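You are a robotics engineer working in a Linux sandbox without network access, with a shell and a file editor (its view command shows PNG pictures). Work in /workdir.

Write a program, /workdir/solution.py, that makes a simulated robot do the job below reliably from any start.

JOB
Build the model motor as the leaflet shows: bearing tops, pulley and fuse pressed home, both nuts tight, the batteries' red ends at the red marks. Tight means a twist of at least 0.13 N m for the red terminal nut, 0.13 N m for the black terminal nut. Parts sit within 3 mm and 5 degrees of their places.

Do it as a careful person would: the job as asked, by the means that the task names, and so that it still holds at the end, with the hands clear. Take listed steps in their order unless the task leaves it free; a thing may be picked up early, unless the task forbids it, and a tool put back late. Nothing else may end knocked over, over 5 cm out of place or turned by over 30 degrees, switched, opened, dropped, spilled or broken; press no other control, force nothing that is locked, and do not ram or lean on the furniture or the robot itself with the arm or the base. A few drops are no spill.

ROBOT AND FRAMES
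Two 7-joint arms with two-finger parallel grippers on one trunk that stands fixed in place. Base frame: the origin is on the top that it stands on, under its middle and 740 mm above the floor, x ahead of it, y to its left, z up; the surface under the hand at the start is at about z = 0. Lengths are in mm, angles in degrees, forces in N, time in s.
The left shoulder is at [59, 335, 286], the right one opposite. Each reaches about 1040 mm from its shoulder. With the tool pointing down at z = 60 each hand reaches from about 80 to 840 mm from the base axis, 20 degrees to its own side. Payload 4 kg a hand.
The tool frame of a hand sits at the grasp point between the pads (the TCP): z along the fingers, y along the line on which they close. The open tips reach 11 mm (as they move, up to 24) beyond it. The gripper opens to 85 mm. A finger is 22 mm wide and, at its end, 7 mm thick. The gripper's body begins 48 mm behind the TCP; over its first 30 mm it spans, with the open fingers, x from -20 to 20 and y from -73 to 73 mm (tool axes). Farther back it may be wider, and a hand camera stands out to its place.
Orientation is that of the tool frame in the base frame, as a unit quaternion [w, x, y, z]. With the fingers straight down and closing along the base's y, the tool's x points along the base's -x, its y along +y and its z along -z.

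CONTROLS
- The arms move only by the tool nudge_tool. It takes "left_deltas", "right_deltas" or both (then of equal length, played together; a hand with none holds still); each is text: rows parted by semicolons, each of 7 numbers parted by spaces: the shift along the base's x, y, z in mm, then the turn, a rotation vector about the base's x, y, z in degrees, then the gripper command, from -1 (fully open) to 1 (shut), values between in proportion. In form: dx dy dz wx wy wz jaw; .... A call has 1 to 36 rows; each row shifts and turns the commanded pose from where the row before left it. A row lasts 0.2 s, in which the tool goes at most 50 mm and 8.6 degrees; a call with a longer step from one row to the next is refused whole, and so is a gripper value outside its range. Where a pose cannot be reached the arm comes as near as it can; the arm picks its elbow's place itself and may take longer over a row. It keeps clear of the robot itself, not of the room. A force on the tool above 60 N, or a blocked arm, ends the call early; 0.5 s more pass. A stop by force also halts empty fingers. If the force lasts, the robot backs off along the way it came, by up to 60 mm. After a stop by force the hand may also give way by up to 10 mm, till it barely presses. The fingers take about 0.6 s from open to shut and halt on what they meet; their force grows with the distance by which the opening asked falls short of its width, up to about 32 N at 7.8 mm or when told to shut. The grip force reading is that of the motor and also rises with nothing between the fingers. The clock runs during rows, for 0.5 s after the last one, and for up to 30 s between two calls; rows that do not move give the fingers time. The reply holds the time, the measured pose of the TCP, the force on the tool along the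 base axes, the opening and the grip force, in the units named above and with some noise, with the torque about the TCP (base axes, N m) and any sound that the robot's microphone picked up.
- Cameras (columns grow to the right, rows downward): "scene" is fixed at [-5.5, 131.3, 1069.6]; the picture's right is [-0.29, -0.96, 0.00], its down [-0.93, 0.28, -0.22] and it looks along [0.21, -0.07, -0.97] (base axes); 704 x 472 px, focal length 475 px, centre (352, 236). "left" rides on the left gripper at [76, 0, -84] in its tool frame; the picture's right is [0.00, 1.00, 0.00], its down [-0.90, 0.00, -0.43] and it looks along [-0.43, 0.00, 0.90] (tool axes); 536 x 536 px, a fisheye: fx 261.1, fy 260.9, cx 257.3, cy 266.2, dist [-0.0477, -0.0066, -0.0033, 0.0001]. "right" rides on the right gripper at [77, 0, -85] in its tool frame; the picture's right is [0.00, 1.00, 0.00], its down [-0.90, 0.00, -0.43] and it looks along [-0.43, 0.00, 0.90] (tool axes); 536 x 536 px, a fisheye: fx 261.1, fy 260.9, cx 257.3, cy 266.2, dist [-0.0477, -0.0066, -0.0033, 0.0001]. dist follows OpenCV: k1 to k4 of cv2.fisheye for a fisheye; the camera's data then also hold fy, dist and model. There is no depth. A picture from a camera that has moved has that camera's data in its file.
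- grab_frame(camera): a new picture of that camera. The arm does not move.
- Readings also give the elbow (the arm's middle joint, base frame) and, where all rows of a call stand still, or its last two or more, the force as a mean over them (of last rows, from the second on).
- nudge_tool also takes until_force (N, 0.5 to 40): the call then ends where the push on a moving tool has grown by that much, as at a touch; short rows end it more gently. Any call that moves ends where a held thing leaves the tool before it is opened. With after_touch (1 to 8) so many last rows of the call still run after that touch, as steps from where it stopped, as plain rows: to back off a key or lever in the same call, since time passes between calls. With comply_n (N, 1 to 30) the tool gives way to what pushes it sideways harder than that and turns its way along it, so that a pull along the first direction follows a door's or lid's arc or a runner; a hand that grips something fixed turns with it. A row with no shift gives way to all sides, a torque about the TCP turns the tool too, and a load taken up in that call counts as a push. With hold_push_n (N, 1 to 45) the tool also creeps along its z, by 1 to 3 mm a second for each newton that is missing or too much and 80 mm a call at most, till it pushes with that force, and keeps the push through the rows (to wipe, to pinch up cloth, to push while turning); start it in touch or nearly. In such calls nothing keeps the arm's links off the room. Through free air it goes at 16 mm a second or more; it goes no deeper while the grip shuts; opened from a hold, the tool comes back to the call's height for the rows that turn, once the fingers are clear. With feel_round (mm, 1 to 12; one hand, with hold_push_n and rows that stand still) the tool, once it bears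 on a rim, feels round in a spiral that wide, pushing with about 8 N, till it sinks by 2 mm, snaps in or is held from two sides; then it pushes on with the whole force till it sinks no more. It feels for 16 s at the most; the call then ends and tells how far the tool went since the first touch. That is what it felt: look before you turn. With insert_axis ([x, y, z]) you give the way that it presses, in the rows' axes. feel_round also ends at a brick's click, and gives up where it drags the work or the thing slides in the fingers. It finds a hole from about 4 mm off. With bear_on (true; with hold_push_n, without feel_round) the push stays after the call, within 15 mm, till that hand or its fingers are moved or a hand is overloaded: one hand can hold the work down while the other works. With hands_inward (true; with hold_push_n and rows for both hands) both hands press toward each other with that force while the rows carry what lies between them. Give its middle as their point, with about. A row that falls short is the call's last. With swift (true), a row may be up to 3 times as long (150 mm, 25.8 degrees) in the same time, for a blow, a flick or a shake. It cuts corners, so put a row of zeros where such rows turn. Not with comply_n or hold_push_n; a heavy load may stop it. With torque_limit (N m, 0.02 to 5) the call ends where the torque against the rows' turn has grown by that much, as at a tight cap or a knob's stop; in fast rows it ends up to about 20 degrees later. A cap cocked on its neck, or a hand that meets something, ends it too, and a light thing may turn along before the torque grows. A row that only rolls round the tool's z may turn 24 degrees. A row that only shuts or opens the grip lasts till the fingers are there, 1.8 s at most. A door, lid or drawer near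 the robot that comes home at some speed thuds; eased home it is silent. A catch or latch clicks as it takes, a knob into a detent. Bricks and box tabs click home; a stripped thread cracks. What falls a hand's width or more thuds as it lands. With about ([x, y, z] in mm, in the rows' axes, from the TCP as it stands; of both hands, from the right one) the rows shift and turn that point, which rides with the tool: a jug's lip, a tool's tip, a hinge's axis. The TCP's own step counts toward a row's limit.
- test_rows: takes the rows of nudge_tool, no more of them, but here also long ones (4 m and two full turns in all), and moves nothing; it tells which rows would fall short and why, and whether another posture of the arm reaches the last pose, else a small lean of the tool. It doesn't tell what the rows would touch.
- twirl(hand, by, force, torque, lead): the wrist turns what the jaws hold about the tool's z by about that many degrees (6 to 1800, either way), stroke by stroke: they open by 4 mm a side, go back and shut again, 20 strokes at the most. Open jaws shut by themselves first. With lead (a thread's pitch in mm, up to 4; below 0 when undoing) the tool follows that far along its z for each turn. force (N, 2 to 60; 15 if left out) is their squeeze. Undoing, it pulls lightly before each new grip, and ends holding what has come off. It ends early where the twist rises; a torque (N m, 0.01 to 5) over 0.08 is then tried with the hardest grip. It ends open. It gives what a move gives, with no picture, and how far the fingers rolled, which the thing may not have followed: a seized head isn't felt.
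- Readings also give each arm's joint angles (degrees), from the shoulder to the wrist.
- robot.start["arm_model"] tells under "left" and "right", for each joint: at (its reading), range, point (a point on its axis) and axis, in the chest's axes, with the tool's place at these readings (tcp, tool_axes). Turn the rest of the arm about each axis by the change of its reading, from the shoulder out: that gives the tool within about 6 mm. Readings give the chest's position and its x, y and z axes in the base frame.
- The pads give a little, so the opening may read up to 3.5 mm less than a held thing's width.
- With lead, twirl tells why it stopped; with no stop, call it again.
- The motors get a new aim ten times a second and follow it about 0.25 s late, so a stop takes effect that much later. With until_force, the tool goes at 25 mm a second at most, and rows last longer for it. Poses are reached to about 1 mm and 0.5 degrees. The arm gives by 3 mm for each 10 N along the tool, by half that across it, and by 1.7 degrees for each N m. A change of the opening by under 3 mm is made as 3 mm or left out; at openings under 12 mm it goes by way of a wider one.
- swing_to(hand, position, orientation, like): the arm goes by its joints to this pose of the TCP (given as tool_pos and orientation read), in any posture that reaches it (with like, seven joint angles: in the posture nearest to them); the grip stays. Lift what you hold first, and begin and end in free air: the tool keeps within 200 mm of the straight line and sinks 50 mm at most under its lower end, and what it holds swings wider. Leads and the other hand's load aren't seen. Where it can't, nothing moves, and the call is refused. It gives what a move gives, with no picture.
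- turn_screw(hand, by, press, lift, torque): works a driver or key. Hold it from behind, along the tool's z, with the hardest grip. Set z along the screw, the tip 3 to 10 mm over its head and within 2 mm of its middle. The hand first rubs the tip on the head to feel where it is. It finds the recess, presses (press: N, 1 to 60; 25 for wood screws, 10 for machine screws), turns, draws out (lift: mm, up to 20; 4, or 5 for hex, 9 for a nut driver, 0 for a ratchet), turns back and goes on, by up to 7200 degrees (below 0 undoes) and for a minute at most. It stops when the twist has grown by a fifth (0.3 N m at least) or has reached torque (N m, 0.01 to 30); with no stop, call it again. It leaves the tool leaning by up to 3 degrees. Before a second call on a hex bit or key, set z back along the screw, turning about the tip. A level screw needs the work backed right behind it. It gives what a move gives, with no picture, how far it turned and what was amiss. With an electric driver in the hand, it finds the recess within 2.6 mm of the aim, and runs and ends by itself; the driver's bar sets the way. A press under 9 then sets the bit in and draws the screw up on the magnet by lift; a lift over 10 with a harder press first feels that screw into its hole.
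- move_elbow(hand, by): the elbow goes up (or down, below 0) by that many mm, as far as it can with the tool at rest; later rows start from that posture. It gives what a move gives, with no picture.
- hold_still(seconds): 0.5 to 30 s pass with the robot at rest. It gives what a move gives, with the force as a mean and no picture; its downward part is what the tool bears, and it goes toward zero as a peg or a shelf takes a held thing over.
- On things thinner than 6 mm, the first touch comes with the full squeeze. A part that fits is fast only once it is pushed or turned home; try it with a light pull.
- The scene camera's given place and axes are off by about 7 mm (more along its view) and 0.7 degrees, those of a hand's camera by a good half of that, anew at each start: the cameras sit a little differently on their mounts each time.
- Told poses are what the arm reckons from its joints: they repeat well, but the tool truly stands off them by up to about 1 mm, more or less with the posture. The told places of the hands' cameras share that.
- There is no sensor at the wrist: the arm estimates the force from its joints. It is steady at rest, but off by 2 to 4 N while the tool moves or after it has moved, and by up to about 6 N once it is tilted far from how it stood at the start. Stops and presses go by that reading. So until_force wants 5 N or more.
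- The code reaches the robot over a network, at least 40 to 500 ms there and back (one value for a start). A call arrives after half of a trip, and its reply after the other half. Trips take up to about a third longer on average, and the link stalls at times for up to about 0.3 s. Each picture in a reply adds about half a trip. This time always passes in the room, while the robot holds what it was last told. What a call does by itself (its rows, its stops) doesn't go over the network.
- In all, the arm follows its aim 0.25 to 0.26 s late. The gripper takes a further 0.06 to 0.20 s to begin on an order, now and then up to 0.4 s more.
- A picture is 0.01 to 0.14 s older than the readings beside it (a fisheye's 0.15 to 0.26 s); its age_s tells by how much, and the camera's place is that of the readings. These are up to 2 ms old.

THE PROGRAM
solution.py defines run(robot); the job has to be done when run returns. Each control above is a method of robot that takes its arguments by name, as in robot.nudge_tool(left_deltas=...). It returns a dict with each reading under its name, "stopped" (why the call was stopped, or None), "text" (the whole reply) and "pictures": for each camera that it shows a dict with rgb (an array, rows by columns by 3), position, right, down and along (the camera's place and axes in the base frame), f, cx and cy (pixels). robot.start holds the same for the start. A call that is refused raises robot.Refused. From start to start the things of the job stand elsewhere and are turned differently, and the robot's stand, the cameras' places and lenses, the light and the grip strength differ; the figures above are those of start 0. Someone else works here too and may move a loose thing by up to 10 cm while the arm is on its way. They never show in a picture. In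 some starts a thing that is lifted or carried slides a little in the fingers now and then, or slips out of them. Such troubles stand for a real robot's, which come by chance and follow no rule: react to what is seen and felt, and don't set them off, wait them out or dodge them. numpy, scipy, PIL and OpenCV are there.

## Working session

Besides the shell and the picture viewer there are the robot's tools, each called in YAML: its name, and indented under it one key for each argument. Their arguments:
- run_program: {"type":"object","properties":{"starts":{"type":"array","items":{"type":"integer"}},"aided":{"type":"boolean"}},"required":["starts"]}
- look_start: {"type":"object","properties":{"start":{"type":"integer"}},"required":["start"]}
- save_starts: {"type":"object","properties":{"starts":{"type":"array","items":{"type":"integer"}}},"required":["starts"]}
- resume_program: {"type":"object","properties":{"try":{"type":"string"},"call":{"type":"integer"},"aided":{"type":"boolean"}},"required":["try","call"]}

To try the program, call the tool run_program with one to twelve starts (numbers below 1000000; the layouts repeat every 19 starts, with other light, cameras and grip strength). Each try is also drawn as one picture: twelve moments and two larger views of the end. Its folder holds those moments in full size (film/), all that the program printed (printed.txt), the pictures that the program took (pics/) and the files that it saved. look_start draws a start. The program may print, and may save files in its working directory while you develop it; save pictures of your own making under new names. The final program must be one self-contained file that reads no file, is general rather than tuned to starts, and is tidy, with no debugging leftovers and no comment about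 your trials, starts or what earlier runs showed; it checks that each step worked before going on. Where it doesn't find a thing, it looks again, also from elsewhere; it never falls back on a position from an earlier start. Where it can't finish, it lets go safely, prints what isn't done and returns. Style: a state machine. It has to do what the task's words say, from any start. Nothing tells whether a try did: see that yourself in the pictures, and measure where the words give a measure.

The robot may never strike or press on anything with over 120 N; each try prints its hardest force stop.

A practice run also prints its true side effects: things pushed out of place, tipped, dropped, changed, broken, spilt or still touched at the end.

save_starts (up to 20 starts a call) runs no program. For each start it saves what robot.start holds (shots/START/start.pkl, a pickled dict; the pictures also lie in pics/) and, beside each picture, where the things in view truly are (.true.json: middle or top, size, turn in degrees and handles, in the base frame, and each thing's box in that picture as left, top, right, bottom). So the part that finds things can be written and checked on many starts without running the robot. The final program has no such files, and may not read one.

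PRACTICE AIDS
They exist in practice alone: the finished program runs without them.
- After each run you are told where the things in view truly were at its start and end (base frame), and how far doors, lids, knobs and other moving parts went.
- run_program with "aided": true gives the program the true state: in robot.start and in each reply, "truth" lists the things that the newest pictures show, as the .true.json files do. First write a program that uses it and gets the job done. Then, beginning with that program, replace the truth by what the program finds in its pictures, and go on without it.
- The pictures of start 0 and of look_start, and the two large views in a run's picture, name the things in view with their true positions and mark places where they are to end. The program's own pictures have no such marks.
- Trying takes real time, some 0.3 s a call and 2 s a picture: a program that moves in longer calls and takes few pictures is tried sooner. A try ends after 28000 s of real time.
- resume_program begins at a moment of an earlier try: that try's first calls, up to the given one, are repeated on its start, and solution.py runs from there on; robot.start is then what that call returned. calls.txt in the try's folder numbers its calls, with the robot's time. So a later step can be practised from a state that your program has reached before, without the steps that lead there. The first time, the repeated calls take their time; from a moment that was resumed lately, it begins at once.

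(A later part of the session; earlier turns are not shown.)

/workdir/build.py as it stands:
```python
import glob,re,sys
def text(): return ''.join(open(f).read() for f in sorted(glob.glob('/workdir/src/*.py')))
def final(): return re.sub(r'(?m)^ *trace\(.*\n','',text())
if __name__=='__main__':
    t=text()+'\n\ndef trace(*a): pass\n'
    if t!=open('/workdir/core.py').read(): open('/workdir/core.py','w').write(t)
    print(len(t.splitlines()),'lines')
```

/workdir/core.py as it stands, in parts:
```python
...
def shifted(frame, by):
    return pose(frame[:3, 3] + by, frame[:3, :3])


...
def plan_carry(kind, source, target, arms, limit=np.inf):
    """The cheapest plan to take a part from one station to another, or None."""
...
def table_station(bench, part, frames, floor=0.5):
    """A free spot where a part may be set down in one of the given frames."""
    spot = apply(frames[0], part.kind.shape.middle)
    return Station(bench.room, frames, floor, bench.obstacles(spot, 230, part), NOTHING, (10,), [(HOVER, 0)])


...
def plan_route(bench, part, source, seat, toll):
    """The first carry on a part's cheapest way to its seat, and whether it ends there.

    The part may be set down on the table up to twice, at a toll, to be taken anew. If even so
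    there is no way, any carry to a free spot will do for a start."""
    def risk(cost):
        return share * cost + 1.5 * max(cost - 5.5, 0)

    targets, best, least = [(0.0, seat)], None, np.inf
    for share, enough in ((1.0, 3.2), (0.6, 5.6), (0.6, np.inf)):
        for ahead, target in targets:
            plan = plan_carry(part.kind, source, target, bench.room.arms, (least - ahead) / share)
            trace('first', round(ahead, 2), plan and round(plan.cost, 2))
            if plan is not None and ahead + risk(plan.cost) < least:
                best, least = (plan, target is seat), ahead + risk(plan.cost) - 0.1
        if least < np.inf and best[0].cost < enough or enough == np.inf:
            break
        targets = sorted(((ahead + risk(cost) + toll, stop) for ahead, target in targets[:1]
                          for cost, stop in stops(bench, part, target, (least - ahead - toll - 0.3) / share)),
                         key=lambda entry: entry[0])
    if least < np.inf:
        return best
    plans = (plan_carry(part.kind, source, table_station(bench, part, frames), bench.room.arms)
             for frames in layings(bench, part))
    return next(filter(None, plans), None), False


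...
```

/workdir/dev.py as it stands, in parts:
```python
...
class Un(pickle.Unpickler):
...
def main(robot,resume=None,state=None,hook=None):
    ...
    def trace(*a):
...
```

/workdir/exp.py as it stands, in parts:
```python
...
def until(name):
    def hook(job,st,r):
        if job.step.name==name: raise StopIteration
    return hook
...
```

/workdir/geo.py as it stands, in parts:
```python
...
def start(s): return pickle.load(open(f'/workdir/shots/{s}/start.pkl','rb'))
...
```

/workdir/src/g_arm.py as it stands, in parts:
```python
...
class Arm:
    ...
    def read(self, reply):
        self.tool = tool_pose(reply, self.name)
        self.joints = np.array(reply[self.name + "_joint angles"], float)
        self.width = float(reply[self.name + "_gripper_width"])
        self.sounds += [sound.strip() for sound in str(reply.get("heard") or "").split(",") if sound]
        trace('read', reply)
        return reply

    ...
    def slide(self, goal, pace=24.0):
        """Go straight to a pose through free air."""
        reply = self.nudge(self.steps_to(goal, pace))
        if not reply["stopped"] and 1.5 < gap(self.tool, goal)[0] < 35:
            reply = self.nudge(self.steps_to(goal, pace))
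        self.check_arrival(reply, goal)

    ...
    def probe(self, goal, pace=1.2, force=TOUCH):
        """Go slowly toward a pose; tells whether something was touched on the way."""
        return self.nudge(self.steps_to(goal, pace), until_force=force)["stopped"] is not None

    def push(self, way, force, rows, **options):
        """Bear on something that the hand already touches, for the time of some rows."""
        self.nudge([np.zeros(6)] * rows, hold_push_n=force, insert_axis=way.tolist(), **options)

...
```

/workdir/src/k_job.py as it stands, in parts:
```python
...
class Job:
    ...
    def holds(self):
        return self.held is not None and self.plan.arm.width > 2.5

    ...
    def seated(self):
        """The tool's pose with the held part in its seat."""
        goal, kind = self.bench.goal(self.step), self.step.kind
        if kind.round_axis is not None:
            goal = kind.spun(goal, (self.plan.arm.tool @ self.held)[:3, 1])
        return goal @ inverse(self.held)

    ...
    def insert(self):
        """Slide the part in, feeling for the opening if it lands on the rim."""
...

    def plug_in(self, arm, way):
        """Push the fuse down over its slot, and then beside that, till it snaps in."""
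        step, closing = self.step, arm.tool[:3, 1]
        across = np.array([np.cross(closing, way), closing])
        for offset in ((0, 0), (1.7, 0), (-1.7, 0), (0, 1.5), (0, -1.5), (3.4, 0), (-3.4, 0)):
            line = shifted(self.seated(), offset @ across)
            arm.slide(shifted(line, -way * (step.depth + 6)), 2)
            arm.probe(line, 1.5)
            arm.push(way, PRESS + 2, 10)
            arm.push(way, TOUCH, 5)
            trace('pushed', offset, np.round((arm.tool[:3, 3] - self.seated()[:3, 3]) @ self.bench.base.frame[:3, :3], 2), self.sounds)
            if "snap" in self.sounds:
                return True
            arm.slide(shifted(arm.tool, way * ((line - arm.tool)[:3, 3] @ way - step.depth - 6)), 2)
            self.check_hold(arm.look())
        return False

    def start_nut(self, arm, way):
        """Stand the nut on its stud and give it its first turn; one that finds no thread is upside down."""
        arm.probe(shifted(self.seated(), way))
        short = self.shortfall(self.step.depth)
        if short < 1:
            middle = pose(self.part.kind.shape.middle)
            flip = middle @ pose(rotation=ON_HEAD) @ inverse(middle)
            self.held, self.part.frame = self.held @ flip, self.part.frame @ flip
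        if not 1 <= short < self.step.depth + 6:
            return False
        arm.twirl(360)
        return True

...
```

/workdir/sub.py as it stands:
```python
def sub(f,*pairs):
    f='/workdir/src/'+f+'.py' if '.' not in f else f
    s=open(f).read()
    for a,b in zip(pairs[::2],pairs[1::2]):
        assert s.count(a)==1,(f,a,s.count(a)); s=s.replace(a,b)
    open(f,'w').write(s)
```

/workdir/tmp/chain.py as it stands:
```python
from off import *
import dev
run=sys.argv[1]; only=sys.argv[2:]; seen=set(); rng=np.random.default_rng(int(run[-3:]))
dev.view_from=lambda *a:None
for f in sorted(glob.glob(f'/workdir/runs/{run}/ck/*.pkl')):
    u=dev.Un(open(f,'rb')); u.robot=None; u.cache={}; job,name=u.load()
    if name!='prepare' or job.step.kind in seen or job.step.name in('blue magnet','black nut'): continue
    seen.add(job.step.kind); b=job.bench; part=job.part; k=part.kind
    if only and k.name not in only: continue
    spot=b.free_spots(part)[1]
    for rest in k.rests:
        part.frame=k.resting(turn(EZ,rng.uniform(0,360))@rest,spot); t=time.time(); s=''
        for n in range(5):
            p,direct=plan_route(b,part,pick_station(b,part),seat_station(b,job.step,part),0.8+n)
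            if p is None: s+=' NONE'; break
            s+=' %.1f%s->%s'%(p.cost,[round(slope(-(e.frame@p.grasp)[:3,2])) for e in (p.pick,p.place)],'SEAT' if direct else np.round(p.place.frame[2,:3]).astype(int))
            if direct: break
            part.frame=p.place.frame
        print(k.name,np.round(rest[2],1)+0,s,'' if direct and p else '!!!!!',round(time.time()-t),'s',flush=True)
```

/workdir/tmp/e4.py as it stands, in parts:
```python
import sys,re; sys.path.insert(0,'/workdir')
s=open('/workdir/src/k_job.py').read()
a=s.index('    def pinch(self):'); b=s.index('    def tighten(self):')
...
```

```bash
cd /workdir && cp -r src tmp/src_v5 && cat > tmp/ed.py <<'E'
import sys; sys.path.insert(0,'/workdir')
from sub import sub
s=open('/workdir/src/k_job.py').read()
a=s.index('    def plug_in(self'); b=s.index('    def start_nut(self')
s=s[:a]+'''    def plug_in(self, arm, way):
        """Feel for the slot with light touches, and push the fuse home where it sinks below the rim."""
        step, across, rim = self.step, self.bench.base.frame[:3, :2], self.step.depth - 0.6
        for offset in ((0, 0), (0, 1.5), (0, -1.5), (0, 0), (1.7, 0), (-1.7, 0), (0, 3), (0, -3), (0, 0)):
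            line = shifted(self.seated(), across @ offset)
            arm.slide(shifted(arm.tool, way * ((line - arm.tool)[:3, 3] @ way - rim - 4)), 2)
            arm.slide(shifted(line, -way * (rim + 4)), 2)
            arm.probe(line)
            arm.push(way, FEEL, 4)
            short = (line - arm.tool)[:3, 3] @ way
            trace('felt', offset, round(short, 1), np.round((arm.tool[:3, 3] - self.seated()[:3, 3]) @ across, 1))
            rim = max(rim, short)
            if short < rim - 1:
                break
        if self.holds():
            arm.push(way, PRESS + 2, 10)
            arm.push(way, TOUCH, 5)
        trace('pushed', offset, np.round((arm.tool[:3, 3] - self.seated()[:3, 3]) @ self.bench.base.frame[:3, :3], 2), self.sounds)
        return "snap" in self.sounds

'''+s[b:]
open('/workdir/src/k_job.py','w').write(s)
sub('j_grasp','''    there is no way, any carry to a free spot will do for a start."""''','''    there is no way, any carry to a free spot will do for a start, even if the fingers land first."""''',
'''    plans = (plan_carry(part.kind, source, table_station(bench, part, frames), bench.room.arms)
             for frames in layings(bench, part))''','''    plans = (plan_carry(part.kind, source, table_station(bench, part, frames, floor), bench.room.arms)
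             for frames in layings(bench, part) for floor in (0.5, -7))''')
E
python tmp/ed.py && ./py tmp/chain.py 052_start146 fuse
```

```text
fuse [0. 1. 0.]  2.1[0, 0]->[0 1 0] 5.2[52, 38]->SEAT  41 s
fuse [0. 0. 1.]  1.3[0, 0]->SEAT  0 s
fuse [ 0.  0. -1.]  5.0[30, 60]->[0 1 0] 5.3[60, 30]->[0 0 1] 1.3[0, 0]->SEAT  59 s
fuse [-1.  0.  0.]  0.8[0, 0]->[-1  0  0] 5.6[45, 45]->[0 0 1] 1.3[0, 0]->SEAT  64 s
```

```bash
cd /workdir && python build.py && cat > solution.py <<'E'
import sys; sys.path.insert(0,'/workdir'); import dev, exp
def run(robot): dev.main(robot, resume=('052_start145',884), hook=exp.until('rear battery'))
E
```

```text
2668 lines
```

resume_program:
  try: "052_start145"
  call: 884
  aided: true

```text
start 145: the program ran to its end; ended at 1981 s after 28 calls; force stops 0; side effects: none; picture: runs/054_start145/film.png
truly, at the start (base frame, mm): motor base middle [281.0, 60.0, 34.0], turned 14.0 degrees; steel yoke middle [444.0, 279.0, 28.0], turned -3.0 degrees; red magnet middle [397.0, 429.0, 20.0], turned 64.0 degrees; blue magnet middle [313.0, 278.0, 20.0], turned -39.0 degrees; bearing post middle [382.0, 291.0, 31.0], turned -36.0 degrees; bearing post middle [390.0, -113.0, 31.0], turned 8.0 degrees; wound armature middle [443.0, -182.0, 29.0], turned -96.0 degrees; brush holder middle [446.0, -51.0, 8.0], turned -125.0 degrees; brush holder middle [283.0, -165.0, 29.0], turned -90.0 degrees; fat green battery middle [246.0, 360.0, 18.0], turned -92.0 degrees; fat green battery middle [153.0, 425.0, 13.0], turned 113.0 degrees; bearing top middle [318.0, 372.0, 11.0], turned 179.0 degrees; bearing top middle [374.0, -174.0, 11.0], turned -93.0 degrees; orange pulley middle [361.0, -269.0, 12.0], turned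 -106.0 degrees; red terminal nut middle [310.0, -225.0, 12.0], turned -90.0 degrees; black terminal nut middle [168.0, -197.0, 7.0], turned 69.0 degrees
truly, at the end (base frame, mm): motor base middle [280.0, 61.0, 34.0], turned 14.0 degrees; steel yoke middle [251.0, 81.0, 37.0], turned -166.0 degrees; red magnet middle [243.0, 108.0, 58.0], turned -166.0 degrees; blue magnet middle [258.0, 54.0, 58.0], turned 14.0 degrees; bearing post middle [334.0, 101.0, 41.0], turned 14.0 degrees; bearing post middle [214.0, 71.0, 41.0], turned -166.0 degrees; wound armature middle [280.0, 88.0, 58.0], turned 6.0 degrees; brush holder middle [311.0, 68.0, 38.0], turned -166.0 degrees; brush holder middle [298.0, 120.0, 38.0], turned 14.0 degrees; fat green battery middle [246.0, 360.0, 18.0], turned -92.0 degrees; fat green battery middle [153.0, 425.0, 13.0], turned 113.0 degrees; bearing top middle [334.0, 101.0, 68.0], turned 14.0 degrees; bearing top middle [214.0, 71.0, 68.0], turned -166.0 degrees; orange pulley middle [350.0, 106.0, 58.0], turned -76.0 degrees; red terminal nut middle [296.0, 129.0, 69.0], turned -167.0 degrees; black terminal nut middle [313.0, 59.0, 69.0], turned -53.0 degrees
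```

```bash
cd /workdir; cat runs/054_start145/log.txt | cut -c1-200
```

```text
[884 0s] == insert fuse
[886 2s] hold 0.77 0.16 0.30 0.21 -0.0
[886 2s] base 0.57 [ 1.05 -0.82  0.37] 1.0
[888 4s] lined [-0.97 -0.05 -0.3 ]
[892 8s] felt (0, 0) 6.3 [ 0.3 -0.2]
[897 15s] felt (0, 1.5) 4.7 [0.8 1.9]
[898 18s] HEARD snap
[899 21s] pushed (0, 1.5) [ 0.48  1.03 -3.61] ['snap']
[901 23s] == verify fuse
[912 31s] base 0.74 [-1.54  1.18 -0.85] 0.2
[912 31s] check fuse [(0.71, 0.6), (0.74, 1.3), (0.59, 1.8), (0.7, 2.3), (0.55, 3.4)] [-0.5 -0.4  0. ]
[912 31s] colour 160 0.83 0.71
[912 31s] == choose fuse
[912 37s] == sight rear battery
[912 37s] stopped by hook
```

```bash
cd /workdir && for s in 141 142 143 144 145 146 151 186; do echo "-- $s"; ./lg 052_start$s 0 9999 "xxx" | awk '/== insert pulley/{p=1} /== sight red side/{p=0} p' | grep -E "short|pinch|span|HEARD|TROUBLE|check pulley" | cut -c1-170; done
```

```text
-- 141
561 short 2.1 of 13.0 (0, 0) [0.8 0.5]
571 check pulley [(0.61, 0.4), (0.61, 0.6), (0.62, 0.6), (0.59, 0.9), (0.6, 0.5), (0.6, 0.6)] [ 2.2 0.3 -0. ]
571 == pinch pulley
577 pinch 0 2.52 1.08 -0.73
579 HEARD snap
579 span 64.0
589 check pulley [(0.65, 1.7), (0.67, 2.0), (0.66, 2.0), (0.34, 11.4), (0.58, 2.0), (0.71, 1.9), (0.71, 1.9)] [ 0.6 -0.3 0.1]
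-- 142
455 short 0.8 of 13.0 (0, 0) [ 0.35 -0.5 ]
465 check pulley [(0.61, 0.5), (0.63, 0.7), (0.62, 0.7), (0.61, 0.7), (0.62, 0.6), (0.6, 0.7)] [ 1.5 -0.2 0.1]
465 == pinch pulley
471 pinch 0 2.14 0.35 0.12
473 HEARD snap
473 span 64.0
483 check pulley [(0.71, 0.9), (0.71, 1.0), (0.37, 3.3), (0.23, 11.6), (0.64, 1.0), (0.7, 1.0), (0.69, 1.0)] [-0.5 -0.4 -0. ]
-- 143
482 short 1.9 of 13.0 (0, 0) [-0.51 -0.36]
492 check pulley [(0.66, 0.1), (0.67, 0.5), (0.66, 0.3), (0.32, 7.8), (0.66, 0.4), (0.67, 0.7)] [ 0.9 -0.9 0.1]
492 == pinch pulley
498 pinch 0 1.56 -0.21 -0.48
500 HEARD snap
500 span 64.0
510 check pulley [(0.56, 0.5), (0.56, 0.6), (0.55, 0.7), (0.23, 9.0), (0.54, 1.3), (0.57, 0.6), (0.56, 0.5)] [-0.3 -0.6 0. ]
-- 144
479 short 2.4 of 13.0 (0, 0) [ 0.59 -0.21]
490 check pulley [(0.64, 0.5), (0.64, 0.6), (0.65, 0.6), (0.69, 0.8), (0.64, 0.6), (0.63, 0.6)] [ 2.2 -0.2 -0. ]
490 == pinch pulley
496 pinch 0 2.13 0.05 0.71
498 HEARD snap
498 span 63.9
508 check pulley [(0.63, 0.8), (0.63, 1.2), (0.26, 5.4), (0.2, 9.4), (0.61, 1.7), (0.51, 1.8), (0.65, 1.3)] [-0.3 -0.5 -0. ]
-- 145
510 short 8.6 of 13.0 (0, 0) [ 0.28 -0.2 ]
516 HEARD pop, pop
516 short 6.7 of 13.0 (0, 0) [0.5 0.1]
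523 short 0.9 of 13.0 (0, -1.3) [-0.21 -1.3 ]
533 check pulley [(0.49, 0.7), (0.53, 1.9), (0.53, 1.7), (0.27, 2.8), (0.31, 4.7), (0.43, 4.0), (0.52, 1.5)] [ 1.7 -0.5 -0.1]
540 HEARD snap
556 HEARD snap
565 == pinch pulley
571 pinch 0 1.76 -0.22 -0.76
573 HEARD snap
573 span 63.8
583 check pulley [(0.71, 0.8), (0.72, 0.9), (0.27, 6.3), (0.21, 7.7), (0.6, 2.0), (0.68, 1.0), (0.62, 0.9)] [-0.5 0.6 0.1]
-- 146
483 short 1.4 of 13.0 (0, 0) [ 0.23 -0.12]
493 check pulley [(0.61, 0.2), (0.64, 0.5), (0.63, 0.5), (0.58, 0.9), (0.63, 0.6), (0.64, 0.4)] [ 2.4 0.3 -0. ]
493 == pinch pulley
499 pinch 0 2.30 -0.10 0.47
501 HEARD snap
501 span 63.7
511 check pulley [(0.69, 1.1), (0.68, 1.3), (0.67, 1.3), (0.32, 6.4), (0.62, 1.4), (0.67, 1.3), (0.67, 1.3)] [ 0.9 -0.3 0.1]
-- 151
451 short 1.2 of 13.0 (0, 0) [ 0.23 -0.12]
461 check pulley [(0.18, 0.8), (0.6, 1.1), (0.59, 1.1), (0.5, 2.1), (0.59, 1.2), (0.59, 1.3)] [ 3.7 -0.5 0.9]
461 == pinch pulley
467 pinch 0 3.35 -0.62 -0.44
469 HEARD snap
469 span 63.6
479 check pulley [(0.66, 1.3), (0.68, 1.8), (0.65, 2.0), (0.35, 7.3), (0.58, 1.9), (0.65, 1.9), (0.65, 1.8)] [ 1.3 -0.2 0.1]
-- 186
556 short 1.8 of 13.0 (0, 0) [-1.05 0.2 ]
566 check pulley [(0.63, 0.9), (0.62, 1.3), (0.63, 1.3), (0.62, 1.4), (0.35, 3.0), (0.62, 1.2), (0.61, 1.4)] [ 3.2 -0.4 0.1]
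566 == pinch pulley
572 pinch 0 2.33 0.22 -0.79
574 HEARD snap
574 span 63.6
584 check pulley [(0.75, 1.3), (0.76, 1.5), (0.72, 1.4), (0.17, 11.3), (0.63, 1.4), (0.73, 1.4), (0.73, 1.4)] [ 1.2 -0.6 0.1]
```

```bash
cd /workdir && grep -n TROUBLE runs/052_start{186,144,145}/log.txt | cut -c1-150; ./lg 052_start186 0 130 "xxx" | grep -E "stock|search|nut" | cut -c1-250 | head -30; echo; ./sl 052_start144 'rear post' | head -30 | cut -c1-200
```

```text
runs/052_start186/log.txt:405:[666 986s] TROUBLE the part has not been found
runs/052_start144/log.txt:124:[248 407s] TROUBLE the fingers did not close on the part
runs/052_start144/log.txt:667:[933 1884s] TROUBLE the left arm was stopped in row 4 (left hand): the held thing left the tool; the commanded pose is n
runs/052_start145/log.txt:217:[349 517s] TROUBLE the right arm was stopped in row 3 (right hand): the held thing left the tool; the commanded pose is 
runs/052_start145/log.txt:310:[460 710s] TROUBLE the part is not where it was
runs/052_start145/log.txt:655:[942 1682s] TROUBLE the part would not go in
runs/052_start145/log.txt:698:[1007 1800s] TROUBLE the left arm was stopped in row 10 (left hand): the held thing left the tool; the commanded pose is
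runs/052_start145/log.txt:842:[1172 2215s] TROUBLE the part would not go in
runs/052_start145/log.txt:965:[1331 2478s] TROUBLE the right arm was stopped in row 4 (right hand): the held thing left the tool; the commanded pose i
72 search 2.5 []
72 search 2.5 []
72 == take_stock None
72 stock [] ['red nut']
91 search 2.5 []
91 stock [] ['red nut']
106 search 2.5 []
106 stock [] ['red nut']
124 search 2.5 []
124 stock [] ['red nut']

227 check blue magnet [(0.73, 0.5), (0.74, 1.1), (0.72, 1.5), (0.73, 4.9), (0.68, 2.9), (0.72, 5.6), (0.67, 3.4)] [-0.8 -0.5 0. ]
227 colour 228 1.0 0.73
234 refind (0.7, ([ 343.2, -255.2, 32.2]), ([0.3, 0.6]), 5.7)
234 plan left 0.36 32.0 46 [0, 0] [ 0. 0. 47.3] 
240 refind (0.69, ([ 343.1, -255.3, 32.3]), ([1. , 0.2]), 5.9)
240 == pick rear post
244 closed 32.0 32.0 [-0.4 0.1 0.6]
246 grasp 0.28 [-0.67 -0.08 -0. ]
248 TROUBLE the fingers did not close on the part
254 refind (0.74, ([ 343.4, -255.6, 31.4]), ([0.7, 0.9]), 4.8)
254 plan left 0.36 32.0 46 [0, 0] [ 0. 0. 47.3] 
260 refind (0.69, ([ 343. , -255.2, 32.8]), ([1.5, 0.2]), 6.4)
260 == pick rear post
264 closed 32.0 32.0 [-0.1 0.3 -0.2]
266 grasp 0.24 [-0.88 -0.06 -0. ]
266 T inhand [-1.1 0.1 0.1] tilt 0 0
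271 hold 0.47 0.12 0.13 0.18 0.20 0.20 0.21 -0.3
271 T inhand [-0.4 -0.9 0. ] tilt 0 0
274 hold 0.52 0.19 0.17 0.19 0.13 0.11 0.10 -0.3
274 T inhand [-0.1 -1. -0.1] tilt 0 0
275 lined [ 0.75 0.03 -0.35]
278 hold 0.47 0.19 0.18 0.15 0.15 -0.3
278 T inhand [ 0.1 -0.7 -0.8] tilt 0 0
278 short 6.9 of 9.0 [0.29 0.04]
279 short -0.4 of 9.0 [ 0.97 -0.76]
282 == verify rear post
292 check rear post [(0.73, 0.3), (0.76, 1.2), (0.72, 1.2), (0.55, 3.0), (0.7, 1.6), (0.69, 1.2), (0.71, 1.3)] [-0.2 0.1 -0. ]
292 colour 278 0.9 0.73
296 refind (0.74, ([456. , 243.8, 25.8]), ([0.9, 0.5]), -0.9)
296 plan left 1.28 14.0 28 [0, 0] [ 0. -0. 48.2] 
```

```bash
cd /workdir && ./stub
```

```text
2668 lines
```

run_program:
  starts: [147,149,150,152,156,157,158,159,172,173]

```text
start 147: the program ran to its end; ended at 7938 s after 3322 calls; force stops 0; side effects: none; picture: runs/055_start147/film.png
truly, at the start (base frame, mm): motor base middle [279.0, -8.0, 34.0], turned -14.0 degrees; steel yoke middle [392.0, 183.0, 28.0], turned -33.0 degrees; red magnet middle [405.0, 265.0, 20.0], turned -90.0 degrees; blue magnet middle [429.0, 323.0, 20.0], turned -117.0 degrees; bearing post middle [322.0, 242.0, 31.0], turned 114.0 degrees; bearing post middle [331.0, -202.0, 31.0], turned -68.0 degrees; wound armature middle [393.0, -282.0, 29.0], turned -97.0 degrees; brush holder middle [233.0, -210.0, 29.0], turned -90.0 degrees; brush holder middle [361.0, -398.0, 24.0], turned 115.0 degrees; fat green battery middle [14.0, 193.0, 13.0], turned 26.0 degrees; fat green battery middle [59.0, 126.0, 13.0], turned 174.0 degrees; bearing top middle [261.0, 209.0, 11.0], turned 173.0 degrees; bearing top middle [297.0, -262.0, 11.0], turned -90.0 degrees; orange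 pulley middle [325.0, -335.0, 12.0], turned -90.0 degrees; red terminal nut middle [243.0, -360.0, 12.0], turned 156.0 degrees; black terminal nut middle [195.0, -309.0, 12.0], turned -67.0 degrees
truly, at the end (base frame, mm): motor base middle [277.0, -3.0, 34.0], turned -12.0 degrees; steel yoke middle [259.0, 28.0, 37.0], turned 168.0 degrees; red magnet middle [265.0, 55.0, 58.0], turned -11.0 degrees; blue magnet middle [254.0, 1.0, 58.0], turned 168.0 degrees; bearing post middle [222.0, 36.0, 41.0], turned -12.0 degrees; bearing post middle [343.0, 10.0, 41.0], turned 168.0 degrees; wound armature middle [289.0, 22.0, 58.0], turned -23.0 degrees; brush holder middle [309.0, -10.0, 38.0], turned 168.0 degrees; brush holder middle [319.0, 42.0, 38.0], turned -13.0 degrees; fat green battery middle [261.0, -51.0, 27.0], turned -12.0 degrees; fat green battery middle [202.0, -40.0, 27.0], turned -12.0 degrees; bearing top middle [343.0, 10.0, 68.0], turned -12.0 degrees; bearing top middle [222.0, 36.0, 68.0], turned 168.0 degrees; orange pulley middle [360.0, 7.0, 58.0], turned 78.0 degrees; red terminal nut middle [321.0, 52.0, 69.0], turned 73.0 degrees; black terminal nut middle [307.0, -19.0, 69.0], turned -137.0 degrees
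fuse: the part would not go in
fuse: the part is not where it was
fuse: the part is not where it was
fuse: the part is not where it was
fuse: the part is not where it was
fuse: the part is not where it was
fuse: the fingers did not close on the part
fuse: the part is not where it was
The motor is built.

start 149: the program ran to its end; ended at 1093 s after 422 calls; force stops 0; side effects: none; picture: runs/055_start149/film.png
truly, at the start (base frame, mm): motor base middle [288.0, -87.0, 34.0], turned -157.0 degrees; steel yoke middle [433.0, 128.0, 28.0], turned -90.0 degrees; red magnet middle [417.0, 68.0, 15.0], turned -154.0 degrees; blue magnet middle [474.0, 235.0, 20.0], turned 149.0 degrees; bearing post middle [436.0, 280.0, 31.0], turned 120.0 degrees; bearing post middle [371.0, -325.0, 31.0], turned -148.0 degrees; wound armature middle [443.0, -332.0, 29.0], turned -98.0 degrees; brush holder middle [283.0, -260.0, 29.0], turned -90.0 degrees; brush holder middle [284.0, -315.0, 29.0], turned -90.0 degrees; fat green battery middle [101.0, 191.0, 13.0], turned -107.0 degrees; fat green battery middle [170.0, 83.0, 13.0], turned 72.0 degrees; bearing top middle [358.0, 158.0, 11.0], turned -31.0 degrees; bearing top middle [337.0, -339.0, 11.0], turned -2.0 degrees; orange pulley middle [389.0, -408.0, 12.0], turned 44.0 degrees; red terminal nut middle [340.0, -409.0, 12.0], turned -137.0 degrees; black terminal nut middle [236.0, -368.0, 12.0], turned 117.0 degrees
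truly, at the end (base frame, mm): motor base middle [288.0, -87.0, 34.0], turned -157.0 degrees; steel yoke middle [320.0, -102.0, 37.0], turned 23.0 degrees; red magnet middle [331.0, -128.0, 58.0], turned 23.0 degrees; blue magnet middle [518.0, 215.0, 5.0], turned -26.0 degrees; bearing post middle [437.0, 280.0, 31.0], turned 120.0 degrees; bearing post middle [371.0, -325.0, 31.0], turned -148.0 degrees; wound armature middle [443.0, -332.0, 29.0], turned -98.0 degrees; brush holder middle [283.0, -260.0, 29.0], turned -90.0 degrees; brush holder middle [284.0, -315.0, 29.0], turned -90.0 degrees; fat green battery middle [101.0, 191.0, 13.0], turned -107.0 degrees; fat green battery middle [170.0, 83.0, 13.0], turned 72.0 degrees; bearing top middle [359.0, 158.0, 11.0], turned -31.0 degrees; bearing top middle [337.0, -339.0, 11.0], turned -2.0 degrees; orange pulley middle [389.0, -408.0, 12.0], turned 44.0 degrees; red terminal nut middle [340.0, -409.0, 12.0], turned -137.0 degrees; black terminal nut middle [236.0, -368.0, 12.0], turned 117.0 degrees
blue magnet: the left arm was stopped in row 4 (left hand): the held thing left the tool; the commanded pose is now the measured one
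blue magnet: a finger met something on its way down
blue magnet: a finger met something on its way down
blue magnet: there is no way to take the part
blue magnet: a finger met something on its way down
blue magnet: the fingers did not close on the part
blue magnet: the fingers did not close on the part
blue magnet: there is no way to take the part
blue magnet: the fingers did not close on the part
blue magnet: a finger met something on its way down
Not done: blue magnet, rear post, front post, armature, rear bearing top, front bearing top, pulley, red side brush holder, black side brush holder, red nut, black nut, fuse, rear battery, front battery

start 150: the program ran to its end; ended at 2659 s after 1231 calls; force stops 0; side effects: none; picture: runs/055_start150/film.png
truly, at the start (base frame, mm): motor base middle [218.0, 10.0, 34.0], turned 4.0 degrees; steel yoke middle [383.0, 178.0, 28.0], turned -90.0 degrees; red magnet middle [400.0, 221.0, 20.0], turned -7.0 degrees; blue magnet middle [281.0, 309.0, 20.0], turned 92.0 degrees; bearing post middle [242.0, 331.0, 31.0], turned 100.0 degrees; bearing post middle [313.0, -105.0, 16.0], turned 25.0 degrees; wound armature middle [393.0, -282.0, 29.0], turned -98.0 degrees; brush holder middle [253.0, -364.0, 29.0], turned -107.0 degrees; brush holder middle [234.0, -265.0, 29.0], turned -90.0 degrees; fat green battery middle [191.0, 175.0, 18.0], turned -74.0 degrees; fat green battery middle [72.0, 189.0, 13.0], turned -57.0 degrees; bearing top middle [254.0, 174.0, 11.0], turned 39.0 degrees; bearing top middle [334.0, -272.0, 11.0], turned -159.0 degrees; orange pulley middle [311.0, -367.0, 12.0], turned -95.0 degrees; red terminal nut middle [286.0, -325.0, 12.0], turned 89.0 degrees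; black terminal nut middle [197.0, -299.0, 12.0], turned -23.0 degrees
truly, at the end (base frame, mm): motor base middle [218.0, 10.0, 34.0], turned 2.0 degrees; steel yoke middle [193.0, 35.0, 37.0], turned -178.0 degrees; red magnet middle [192.0, 63.0, 58.0], turned 2.0 degrees; blue magnet middle [195.0, 7.0, 58.0], turned -178.0 degrees; bearing post middle [155.0, 34.0, 41.0], turned -178.0 degrees; bearing post middle [279.0, 39.0, 41.0], turned -178.0 degrees; wound armature middle [225.0, 37.0, 58.0], turned -1.0 degrees; brush holder middle [250.0, 11.0, 38.0], turned -178.0 degrees; brush holder middle [248.0, 64.0, 38.0], turned 2.0 degrees; fat green battery middle [153.0, -45.0, 27.0], turned 2.0 degrees; fat green battery middle [215.0, -43.0, 27.0], turned 3.0 degrees; bearing top middle [155.0, 34.0, 68.0], turned 3.0 degrees; bearing top middle [279.0, 39.0, 68.0], turned 2.0 degrees; orange pulley middle [297.0, 40.0, 58.0], turned -88.0 degrees; red terminal nut middle [248.0, 74.0, 69.0], turned -155.0 degrees; black terminal nut middle [251.0, 2.0, 69.0], turned -22.0 degrees
yoke: the part is not where it was
yoke: the part has not been found
pulley: the part is not in its seat
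The motor is built.

start 152: the program ran to its end; ended at 2443 s after 1077 calls; force stops 0; side effects: none; picture: runs/055_start152/film.png
truly, at the start (base frame, mm): motor base middle [277.0, 32.0, 34.0], turned -24.0 degrees; steel yoke middle [440.0, 236.0, 28.0], turned 170.0 degrees; red magnet middle [365.0, 331.0, 20.0], turned -158.0 degrees; blue magnet middle [319.0, 303.0, 20.0], turned -94.0 degrees; bearing post middle [404.0, 378.0, 31.0], turned 50.0 degrees; bearing post middle [384.0, -174.0, 31.0], turned 109.0 degrees; wound armature middle [443.0, -232.0, 29.0], turned -98.0 degrees; brush holder middle [283.0, -160.0, 29.0], turned -90.0 degrees; brush holder middle [388.0, -380.0, 9.0], turned -9.0 degrees; fat green battery middle [127.0, 194.0, 13.0], turned -99.0 degrees; fat green battery middle [264.0, 236.0, 18.0], turned -92.0 degrees; bearing top middle [359.0, 275.0, 11.0], turned 49.0 degrees; bearing top middle [372.0, -219.0, 11.0], turned -152.0 degrees; orange pulley middle [375.0, -285.0, 12.0], turned -90.0 degrees; red terminal nut middle [313.0, -364.0, 9.0], turned 10.0 degrees; black terminal nut middle [186.0, -280.0, 9.0], turned -27.0 degrees
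truly, at the end (base frame, mm): motor base middle [276.0, 33.0, 34.0], turned -24.0 degrees; steel yoke middle [265.0, 67.0, 37.0], turned -24.0 degrees; red magnet middle [276.0, 92.0, 58.0], turned -24.0 degrees; blue magnet middle [253.0, 41.0, 58.0], turned -24.0 degrees; bearing post middle [344.0, 31.0, 41.0], turned -24.0 degrees; bearing post middle [230.0, 82.0, 41.0], turned 156.0 degrees; wound armature middle [294.0, 53.0, 58.0], turned -27.0 degrees; brush holder middle [327.0, 68.0, 38.0], turned -24.0 degrees; brush holder middle [306.0, 19.0, 38.0], turned 156.0 degrees; fat green battery middle [251.0, -11.0, 27.0], turned -24.0 degrees; fat green battery middle [194.0, 13.0, 27.0], turned -24.0 degrees; bearing top middle [344.0, 31.0, 68.0], turned 156.0 degrees; bearing top middle [230.0, 82.0, 68.0], turned -24.0 degrees; orange pulley middle [360.0, 23.0, 58.0], turned -115.0 degrees; red terminal nut middle [331.0, 76.0, 69.0], turned -86.0 degrees; black terminal nut middle [301.0, 10.0, 69.0], turned -110.0 degrees
black nut: the part is not where it was
The motor is built.

start 156: the program ran to its end; ended at 1855 s after 689 calls; force stops 0; side effects: none; picture: runs/055_start156/film.png
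truly, at the start (base frame, mm): motor base middle [217.0, -11.0, 34.0], turned -175.0 degrees; steel yoke middle [383.0, 178.0, 28.0], turned -90.0 degrees; red magnet middle [263.0, 271.0, 20.0], turned 87.0 degrees; blue magnet middle [302.0, 329.0, 20.0], turned -121.0 degrees; bearing post middle [297.0, 170.0, 32.0], turned -90.0 degrees; bearing post middle [344.0, -274.0, 31.0], turned -167.0 degrees; wound armature middle [393.0, -282.0, 29.0], turned -98.0 degrees; brush holder middle [395.0, -159.0, 24.0], turned -99.0 degrees; brush holder middle [249.0, -396.0, 24.0], turned 128.0 degrees; fat green battery middle [99.0, 184.0, 13.0], turned 68.0 degrees; fat green battery middle [184.0, 266.0, 18.0], turned 72.0 degrees; bearing top middle [300.0, 251.0, 11.0], turned 71.0 degrees; bearing top middle [300.0, -247.0, 11.0], turned 138.0 degrees; orange pulley middle [308.0, -370.0, 12.0], turned 99.0 degrees; red terminal nut middle [260.0, -325.0, 12.0], turned -90.0 degrees; black terminal nut middle [143.0, -333.0, 9.0], turned 90.0 degrees
truly, at the end (base frame, mm): motor base middle [217.0, -12.0, 34.0], turned -175.0 degrees; steel yoke middle [243.0, -35.0, 37.0], turned 5.0 degrees; red magnet middle [246.0, -63.0, 58.0], turned 5.0 degrees; blue magnet middle [241.0, -7.0, 58.0], turned 5.0 degrees; bearing post middle [281.0, -32.0, 41.0], turned 5.0 degrees; bearing post middle [157.0, -43.0, 41.0], turned -175.0 degrees; wound armature middle [213.0, -38.0, 58.0], turned -179.0 degrees; brush holder middle [189.0, -66.0, 38.0], turned -175.0 degrees; brush holder middle [185.0, -14.0, 38.0], turned 4.0 degrees; fat green battery middle [99.0, 184.0, 13.0], turned 68.0 degrees; fat green battery middle [184.0, 266.0, 18.0], turned 72.0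 degrees; bearing top middle [281.0, -32.0, 68.0], turned 5.0 degrees; bearing top middle [157.0, -43.0, 68.0], turned 5.0 degrees; orange pulley middle [141.0, -44.0, 58.0], turned -85.0 degrees; red terminal nut middle [191.0, -76.0, 69.0], turned 29.0 degrees; black terminal nut middle [143.0, -335.0, 9.0], turned 89.0 degrees
black nut: the fingers did not close on the part
black nut: no camera can be brought there
black nut: no camera can be brought there
black nut: no camera can be brought there
black nut: no camera can be brought there
black nut: no camera can be brought there
black nut: no camera can be brought there
black nut: no camera can be brought there
black nut: no camera can be brought there
black nut: no camera can be brought there
Not done: black nut, fuse, rear battery, front battery

start 157: the program ran to its end; ended at 2930 s after 1269 calls; force stops 0; side effects: none; picture: runs/055_start157/film.png
truly, at the start (base frame, mm): motor base middle [282.0, 55.0, 34.0], turned -178.0 degrees; steel yoke middle [433.0, 228.0, 28.0], turned -90.0 degrees; red magnet middle [443.0, 168.0, 15.0], turned 170.0 degrees; blue magnet middle [330.0, 300.0, 20.0], turned -6.0 degrees; bearing post middle [404.0, 280.0, 31.0], turned 25.0 degrees; bearing post middle [303.0, -93.0, 26.0], turned 51.0 degrees; wound armature middle [443.0, -232.0, 29.0], turned -96.0 degrees; brush holder middle [283.0, -160.0, 29.0], turned -90.0 degrees; brush holder middle [283.0, -215.0, 29.0], turned -90.0 degrees; fat green battery middle [243.0, 374.0, 18.0], turned 145.0 degrees; fat green battery middle [242.0, 211.0, 18.0], turned -62.0 degrees; bearing top middle [313.0, 227.0, 11.0], turned 15.0 degrees; bearing top middle [356.0, -201.0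, 11.0], turned -37.0 degrees; orange pulley middle [375.0, -319.0, 12.0], turned -36.0 degrees; red terminal nut middle [310.0, -275.0, 12.0], turned -90.0 degrees; black terminal nut middle [104.0, -261.0, 7.0], turned 40.0 degrees
truly, at the end (base frame, mm): motor base middle [280.0, 60.0, 34.0], turned 179.0 degrees; steel yoke middle [303.0, 34.0, 37.0], turned -2.0 degrees; red magnet middle [302.0, 6.0, 58.0], turned -2.0 degrees; blue magnet middle [304.0, 62.0, 58.0], turned 178.0 degrees; bearing post middle [217.0, 36.0, 41.0], turned -1.0 degrees; bearing post middle [341.0, 33.0, 41.0], turned -1.0 degrees; wound armature middle [272.0, 35.0, 58.0], turned -178.0 degrees; brush holder middle [248.0, 62.0, 38.0], turned -2.0 degrees; brush holder middle [247.0, 9.0, 38.0], turned 177.0 degrees; fat green battery middle [287.0, 114.0, 27.0], turned 179.0 degrees; fat green battery middle [348.0, 110.0, 27.0], turned 179.0 degrees; bearing top middle [341.0, 33.0, 68.0], turned 178.0 degrees; bearing top middle [217.0, 36.0, 68.0], turned -1.0 degrees; orange pulley middle [199.0, 37.0, 58.0], turned -91.0 degrees; red terminal nut middle [246.0, -1.0, 69.0], turned 35.0 degrees; black terminal nut middle [248.0, 71.0, 69.0], turned 2.0 degrees
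red nut: the left arm was stopped in row 4 (left hand): the held thing left the tool; the commanded pose is now the measured one
red nut: the part would not go in
fuse: the part would not go in
rear battery: the right arm was stopped in row 4 (right hand): the held thing left the tool; the commanded pose is now the measured one
rear battery: the right arm was stopped in row 4 (right hand): the held thing left the tool; the commanded pose is now the measured one
rear battery: the right arm was stopped (right hand): the held thing left the tool; the commanded pose is now the measured one
The motor is built.

start 158: the program ran to its end; ended at 2340 s after 1037 calls; force stops 0; side effects: none; picture: runs/055_start158/film.png
truly, at the start (base frame, mm): motor base middle [219.0, -5.0, 34.0], turned -30.0 degrees; steel yoke middle [383.0, 178.0, 28.0], turned -90.0 degrees; red magnet middle [390.0, 295.0, 20.0], turned 96.0 degrees; blue magnet middle [424.0, 273.0, 20.0], turned 79.0 degrees; bearing post middle [251.0, 286.0, 31.0], turned 163.0 degrees; bearing post middle [334.0, -95.0, 7.0], turned -100.0 degrees; wound armature middle [393.0, -282.0, 29.0], turned -82.0 degrees; brush holder middle [233.0, -210.0, 29.0], turned -90.0 degrees; brush holder middle [350.0, -396.0, 24.0], turned 132.0 degrees; fat green battery middle [67.0, 170.0, 13.0], turned 179.0 degrees; fat green battery middle [43.0, 231.0, 13.0], turned 44.0 degrees; bearing top middle [277.0, 234.0, 11.0], turned 132.0 degrees; bearing top middle [297.0, -262.0, 11.0], turned -90.0 degrees; orange pulley middle [325.0, -335.0, 12.0], turned -90.0 degrees; red terminal nut middle [255.0, -377.0, 12.0], turned 68.0 degrees; black terminal nut middle [210.0, -431.0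, 9.0], turned 144.0 degrees
truly, at the end (base frame, mm): motor base middle [218.0, -5.0, 34.0], turned -30.0 degrees; steel yoke middle [211.0, 29.0, 37.0], turned 150.0 degrees; red magnet middle [225.0, 53.0, 58.0], turned 150.0 degrees; blue magnet middle [196.0, 5.0, 58.0], turned 150.0 degrees; bearing post middle [178.0, 49.0, 41.0], turned 150.0 degrees; bearing post middle [285.0, -14.0, 41.0], turned -30.0 degrees; wound armature middle [238.0, 13.0, 58.0], turned -27.0 degrees; brush holder middle [273.0, 24.0, 38.0], turned -30.0 degrees; brush holder middle [246.0, -21.0, 38.0], turned 150.0 degrees; fat green battery middle [135.0, -17.0, 27.0], turned -30.0 degrees; fat green battery middle [187.0, -48.0, 27.0], turned -31.0 degrees; bearing top middle [178.0, 49.0, 68.0], turned 150.0 degrees; bearing top middle [285.0, -14.0, 68.0], turned 150.0 degrees; orange pulley middle [301.0, -23.0, 58.0], turned -121.0 degrees; red terminal nut middle [277.0, 33.0, 69.0], turned 30.0 degrees; black terminal nut middle [241.0, -30.0, 69.0], turned 50.0 degrees
The motor is built.

start 159: the program ran to its end; ended at 2319 s after 940 calls; force stops 0; side effects: none; picture: runs/055_start159/film.png
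truly, at the start (base frame, mm): motor base middle [283.0, -94.0, 34.0], turned 173.0 degrees; steel yoke middle [395.0, 142.0, 28.0], turned 172.0 degrees; red magnet middle [333.0, 286.0, 20.0], turned -1.0 degrees; blue magnet middle [335.0, 249.0, 20.0], turned -124.0 degrees; bearing post middle [440.0, 234.0, 31.0], turned 151.0 degrees; bearing post middle [384.0, -329.0, 31.0], turned 97.0 degrees; wound armature middle [443.0, -332.0, 29.0], turned -95.0 degrees; brush holder middle [284.0, -260.0, 29.0], turned -90.0 degrees; brush holder middle [284.0, -315.0, 29.0], turned -90.0 degrees; fat green battery middle [244.0, 274.0, 18.0], turned 91.0 degrees; fat green battery middle [235.0, 136.0, 18.0], turned -107.0 degrees; bearing top middle [327.0, 148.0, 11.0], turned -3.0 degrees; bearing top middle [398.0, -267.0, 11.0], turned 17.0 degrees; orange pulley middle [352.0, -396.0, 12.0], turned 9.0 degrees; red terminal nut middle [299.0, -372.0, 12.0], turned 24.0 degrees; black terminal nut middle [226.0, -332.0, 13.0], turned -90.0 degrees
truly, at the end (base frame, mm): motor base middle [281.0, -94.0, 34.0], turned 172.0 degrees; steel yoke middle [302.0, -123.0, 37.0], turned 172.0 degrees; red magnet middle [298.0, -151.0, 58.0], turned 172.0 degrees; blue magnet middle [305.0, -95.0, 58.0], turned 172.0 degrees; bearing post middle [339.0, -128.0, 41.0], turned 172.0 degrees; bearing post middle [217.0, -111.0, 41.0], turned 172.0 degrees; wound armature middle [270.0, -119.0, 58.0], turned 167.0 degrees; brush holder middle [243.0, -142.0, 38.0], turned 171.0 degrees; brush holder middle [250.0, -90.0, 38.0], turned -8.0 degrees; fat green battery middle [294.0, -42.0, 27.0], turned 172.0 degrees; fat green battery middle [355.0, -51.0, 27.0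], turned 172.0 degrees; bearing top middle [339.0, -128.0, 68.0], turned 172.0 degrees; bearing top middle [217.0, -111.0, 68.0], turned -8.0 degrees; orange pulley middle [198.0, -109.0, 58.0], turned -98.0 degrees; red terminal nut middle [241.0, -151.0, 69.0], turned 3.0 degrees; black terminal nut middle [251.0, -80.0, 69.0], turned 143.0 degrees
rear bearing top: the part is not where it was
The motor is built.

start 172: the program ran to its end; ended at 2633 s after 1034 calls; force stops 0; side effects: none; picture: runs/055_start172/film.png
truly, at the start (base frame, mm): motor base middle [270.0, 41.0, 34.0], turned 167.0 degrees; steel yoke middle [434.0, 219.0, 28.0], turned -90.0 degrees; red magnet middle [305.0, 206.0, 20.0], turned -69.0 degrees; blue magnet middle [389.0, 372.0, 20.0], turned -5.0 degrees; bearing post middle [478.0, 273.0, 31.0], turned 84.0 degrees; bearing post middle [392.0, -223.0, 31.0], turned -109.0 degrees; wound armature middle [443.0, -232.0, 29.0], turned -97.0 degrees; brush holder middle [283.0, -160.0, 29.0], turned -90.0 degrees; brush holder middle [290.0, -329.0, 29.0], turned -18.0 degrees; fat green battery middle [83.0, 217.0, 13.0], turned 107.0 degrees; fat green battery middle [148.0, 254.0, 13.0], turned -8.0 degrees; bearing top middle [339.0, 263.0, 11.0], turned 150.0 degrees; bearing top middle [394.0, -169.0, 11.0], turned -85.0 degrees; orange pulley middle [389.0, -318.0, 12.0], turned 75.0 degrees; red terminal nut middle [310.0, -275.0, 12.0], turned -90.0 degrees; black terminal nut middle [239.0, -246.0, 12.0], turned 160.0 degrees
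truly, at the end (base frame, mm): motor base middle [265.0, 48.0, 34.0], turned 166.0 degrees; steel yoke middle [282.0, 17.0, 37.0], turned 166.0 degrees; red magnet middle [275.0, -10.0, 58.0], turned 166.0 degrees; blue magnet middle [289.0, 44.0, 58.0], turned 166.0 degrees; bearing post middle [198.0, 38.0, 41.0], turned 166.0 degrees; bearing post middle [319.0, 8.0, 41.0], turned 166.0 degrees; wound armature middle [252.0, 25.0, 58.0], turned 163.0 degrees; brush holder middle [222.0, 5.0, 38.0], turned 165.0 degrees; brush holder middle [234.0, 56.0, 38.0], turned -13.0 degrees; fat green battery middle [284.0, 95.0, 27.0], turned 166.0 degrees; fat green battery middle [343.0, 82.0, 27.0], turned 166.0 degrees; bearing top middle [319.0, 8.0, 68.0], turned -14.0 degrees; bearing top middle [198.0, 38.0, 68.0], turned -14.0 degrees; orange pulley middle [181.0, 42.0, 58.0], turned 76.0 degrees; red terminal nut middle [219.0, -4.0, 69.0], turned -168.0 degrees; black terminal nut middle [236.0, 65.0, 69.0], turned 109.0 degrees
yoke: the part is not in its seat
pulley: the left arm was stopped in row 3 (left hand): the held thing left the tool; the commanded pose is now the measured one
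rear battery: the right arm was stopped in row 4 (right hand): the held thing left the tool; the commanded pose is now the measured one
The motor is built.

start 173: the program ran to its end; ended at 1565 s after 691 calls; force stops 0; side effects: none; picture: runs/055_start173/film.png
truly, at the start (base frame, mm): motor base middle [209.0, 58.0, 34.0], turned -13.0 degrees; steel yoke middle [383.0, 278.0, 28.0], turned -90.0 degrees; red magnet middle [446.0, 462.0, 15.0], turned 175.0 degrees; blue magnet middle [270.0, 270.0, 20.0], turned 62.0 degrees; bearing post middle [357.0, 431.0, 31.0], turned 90.0 degrees; bearing post middle [329.0, -141.0, 31.0], turned 89.0 degrees; wound armature middle [393.0, -182.0, 29.0], turned -97.0 degrees; brush holder middle [233.0, -110.0, 29.0], turned -90.0 degrees; brush holder middle [233.0, -165.0, 29.0], turned -90.0 degrees; fat green battery middle [225.0, 375.0, 18.0], turned -90.0 degrees; fat green battery middle [68.0, 239.0, 13.0], turned 158.0 degrees; bearing top middle [301.0, 353.0, 11.0], turned -48.0 degrees; bearing top middle [281.0, -190.0, 11.0], turned 79.0 degrees; orange pulley middle [307.0, -252.0, 12.0], turned 21.0 degrees; red terminal nut middle [257.0, -301.0, 7.0], turned 93.0 degrees; black terminal nut middle [45.0, -228.0, 7.0], turned -8.0 degrees
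truly, at the end (base frame, mm): motor base middle [209.0, 59.0, 34.0], turned -13.0 degrees; steel yoke middle [192.0, 90.0, 37.0], turned 167.0 degrees; red magnet middle [198.0, 117.0, 58.0], turned -13.0 degrees; blue magnet middle [186.0, 63.0, 58.0], turned -13.0 degrees; bearing post middle [275.0, 70.0, 41.0], turned -13.0 degrees; bearing post middle [155.0, 98.0, 41.0], turned 167.0 degrees; wound armature middle [222.0, 83.0, 58.0], turned -16.0 degrees; brush holder middle [240.0, 51.0, 38.0], turned 167.0 degrees; brush holder middle [252.0, 103.0, 38.0], turned -13.0 degrees; fat green battery middle [225.0, 375.0, 18.0], turned -90.0 degrees; fat green battery middle [68.0, 239.0, 13.0], turned 158.0 degrees; bearing top middle [155.0, 98.0, 68.0], turned -12.0 degrees; bearing top middle [275.0, 70.0, 68.0], turned 167.0 degrees; orange pulley middle [293.0, 66.0, 58.0], turned 77.0 degrees; red terminal nut middle [254.0, 112.0, 69.0], turned -82.0 degrees; black terminal nut middle [122.0, -282.0, 7.0], turned -7.0 degrees
black nut: the fingers did not close on the part
black nut: the part is not where it was
black nut: no camera can be brought there
black nut: no camera can be brought there
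black nut: no camera can be brought there
black nut: no camera can be brought there
black nut: no camera can be brought there
black nut: no camera can be brought there
black nut: no camera can be brought there
black nut: no camera can be brought there
Not done: black nut, fuse, rear battery, front battery
```

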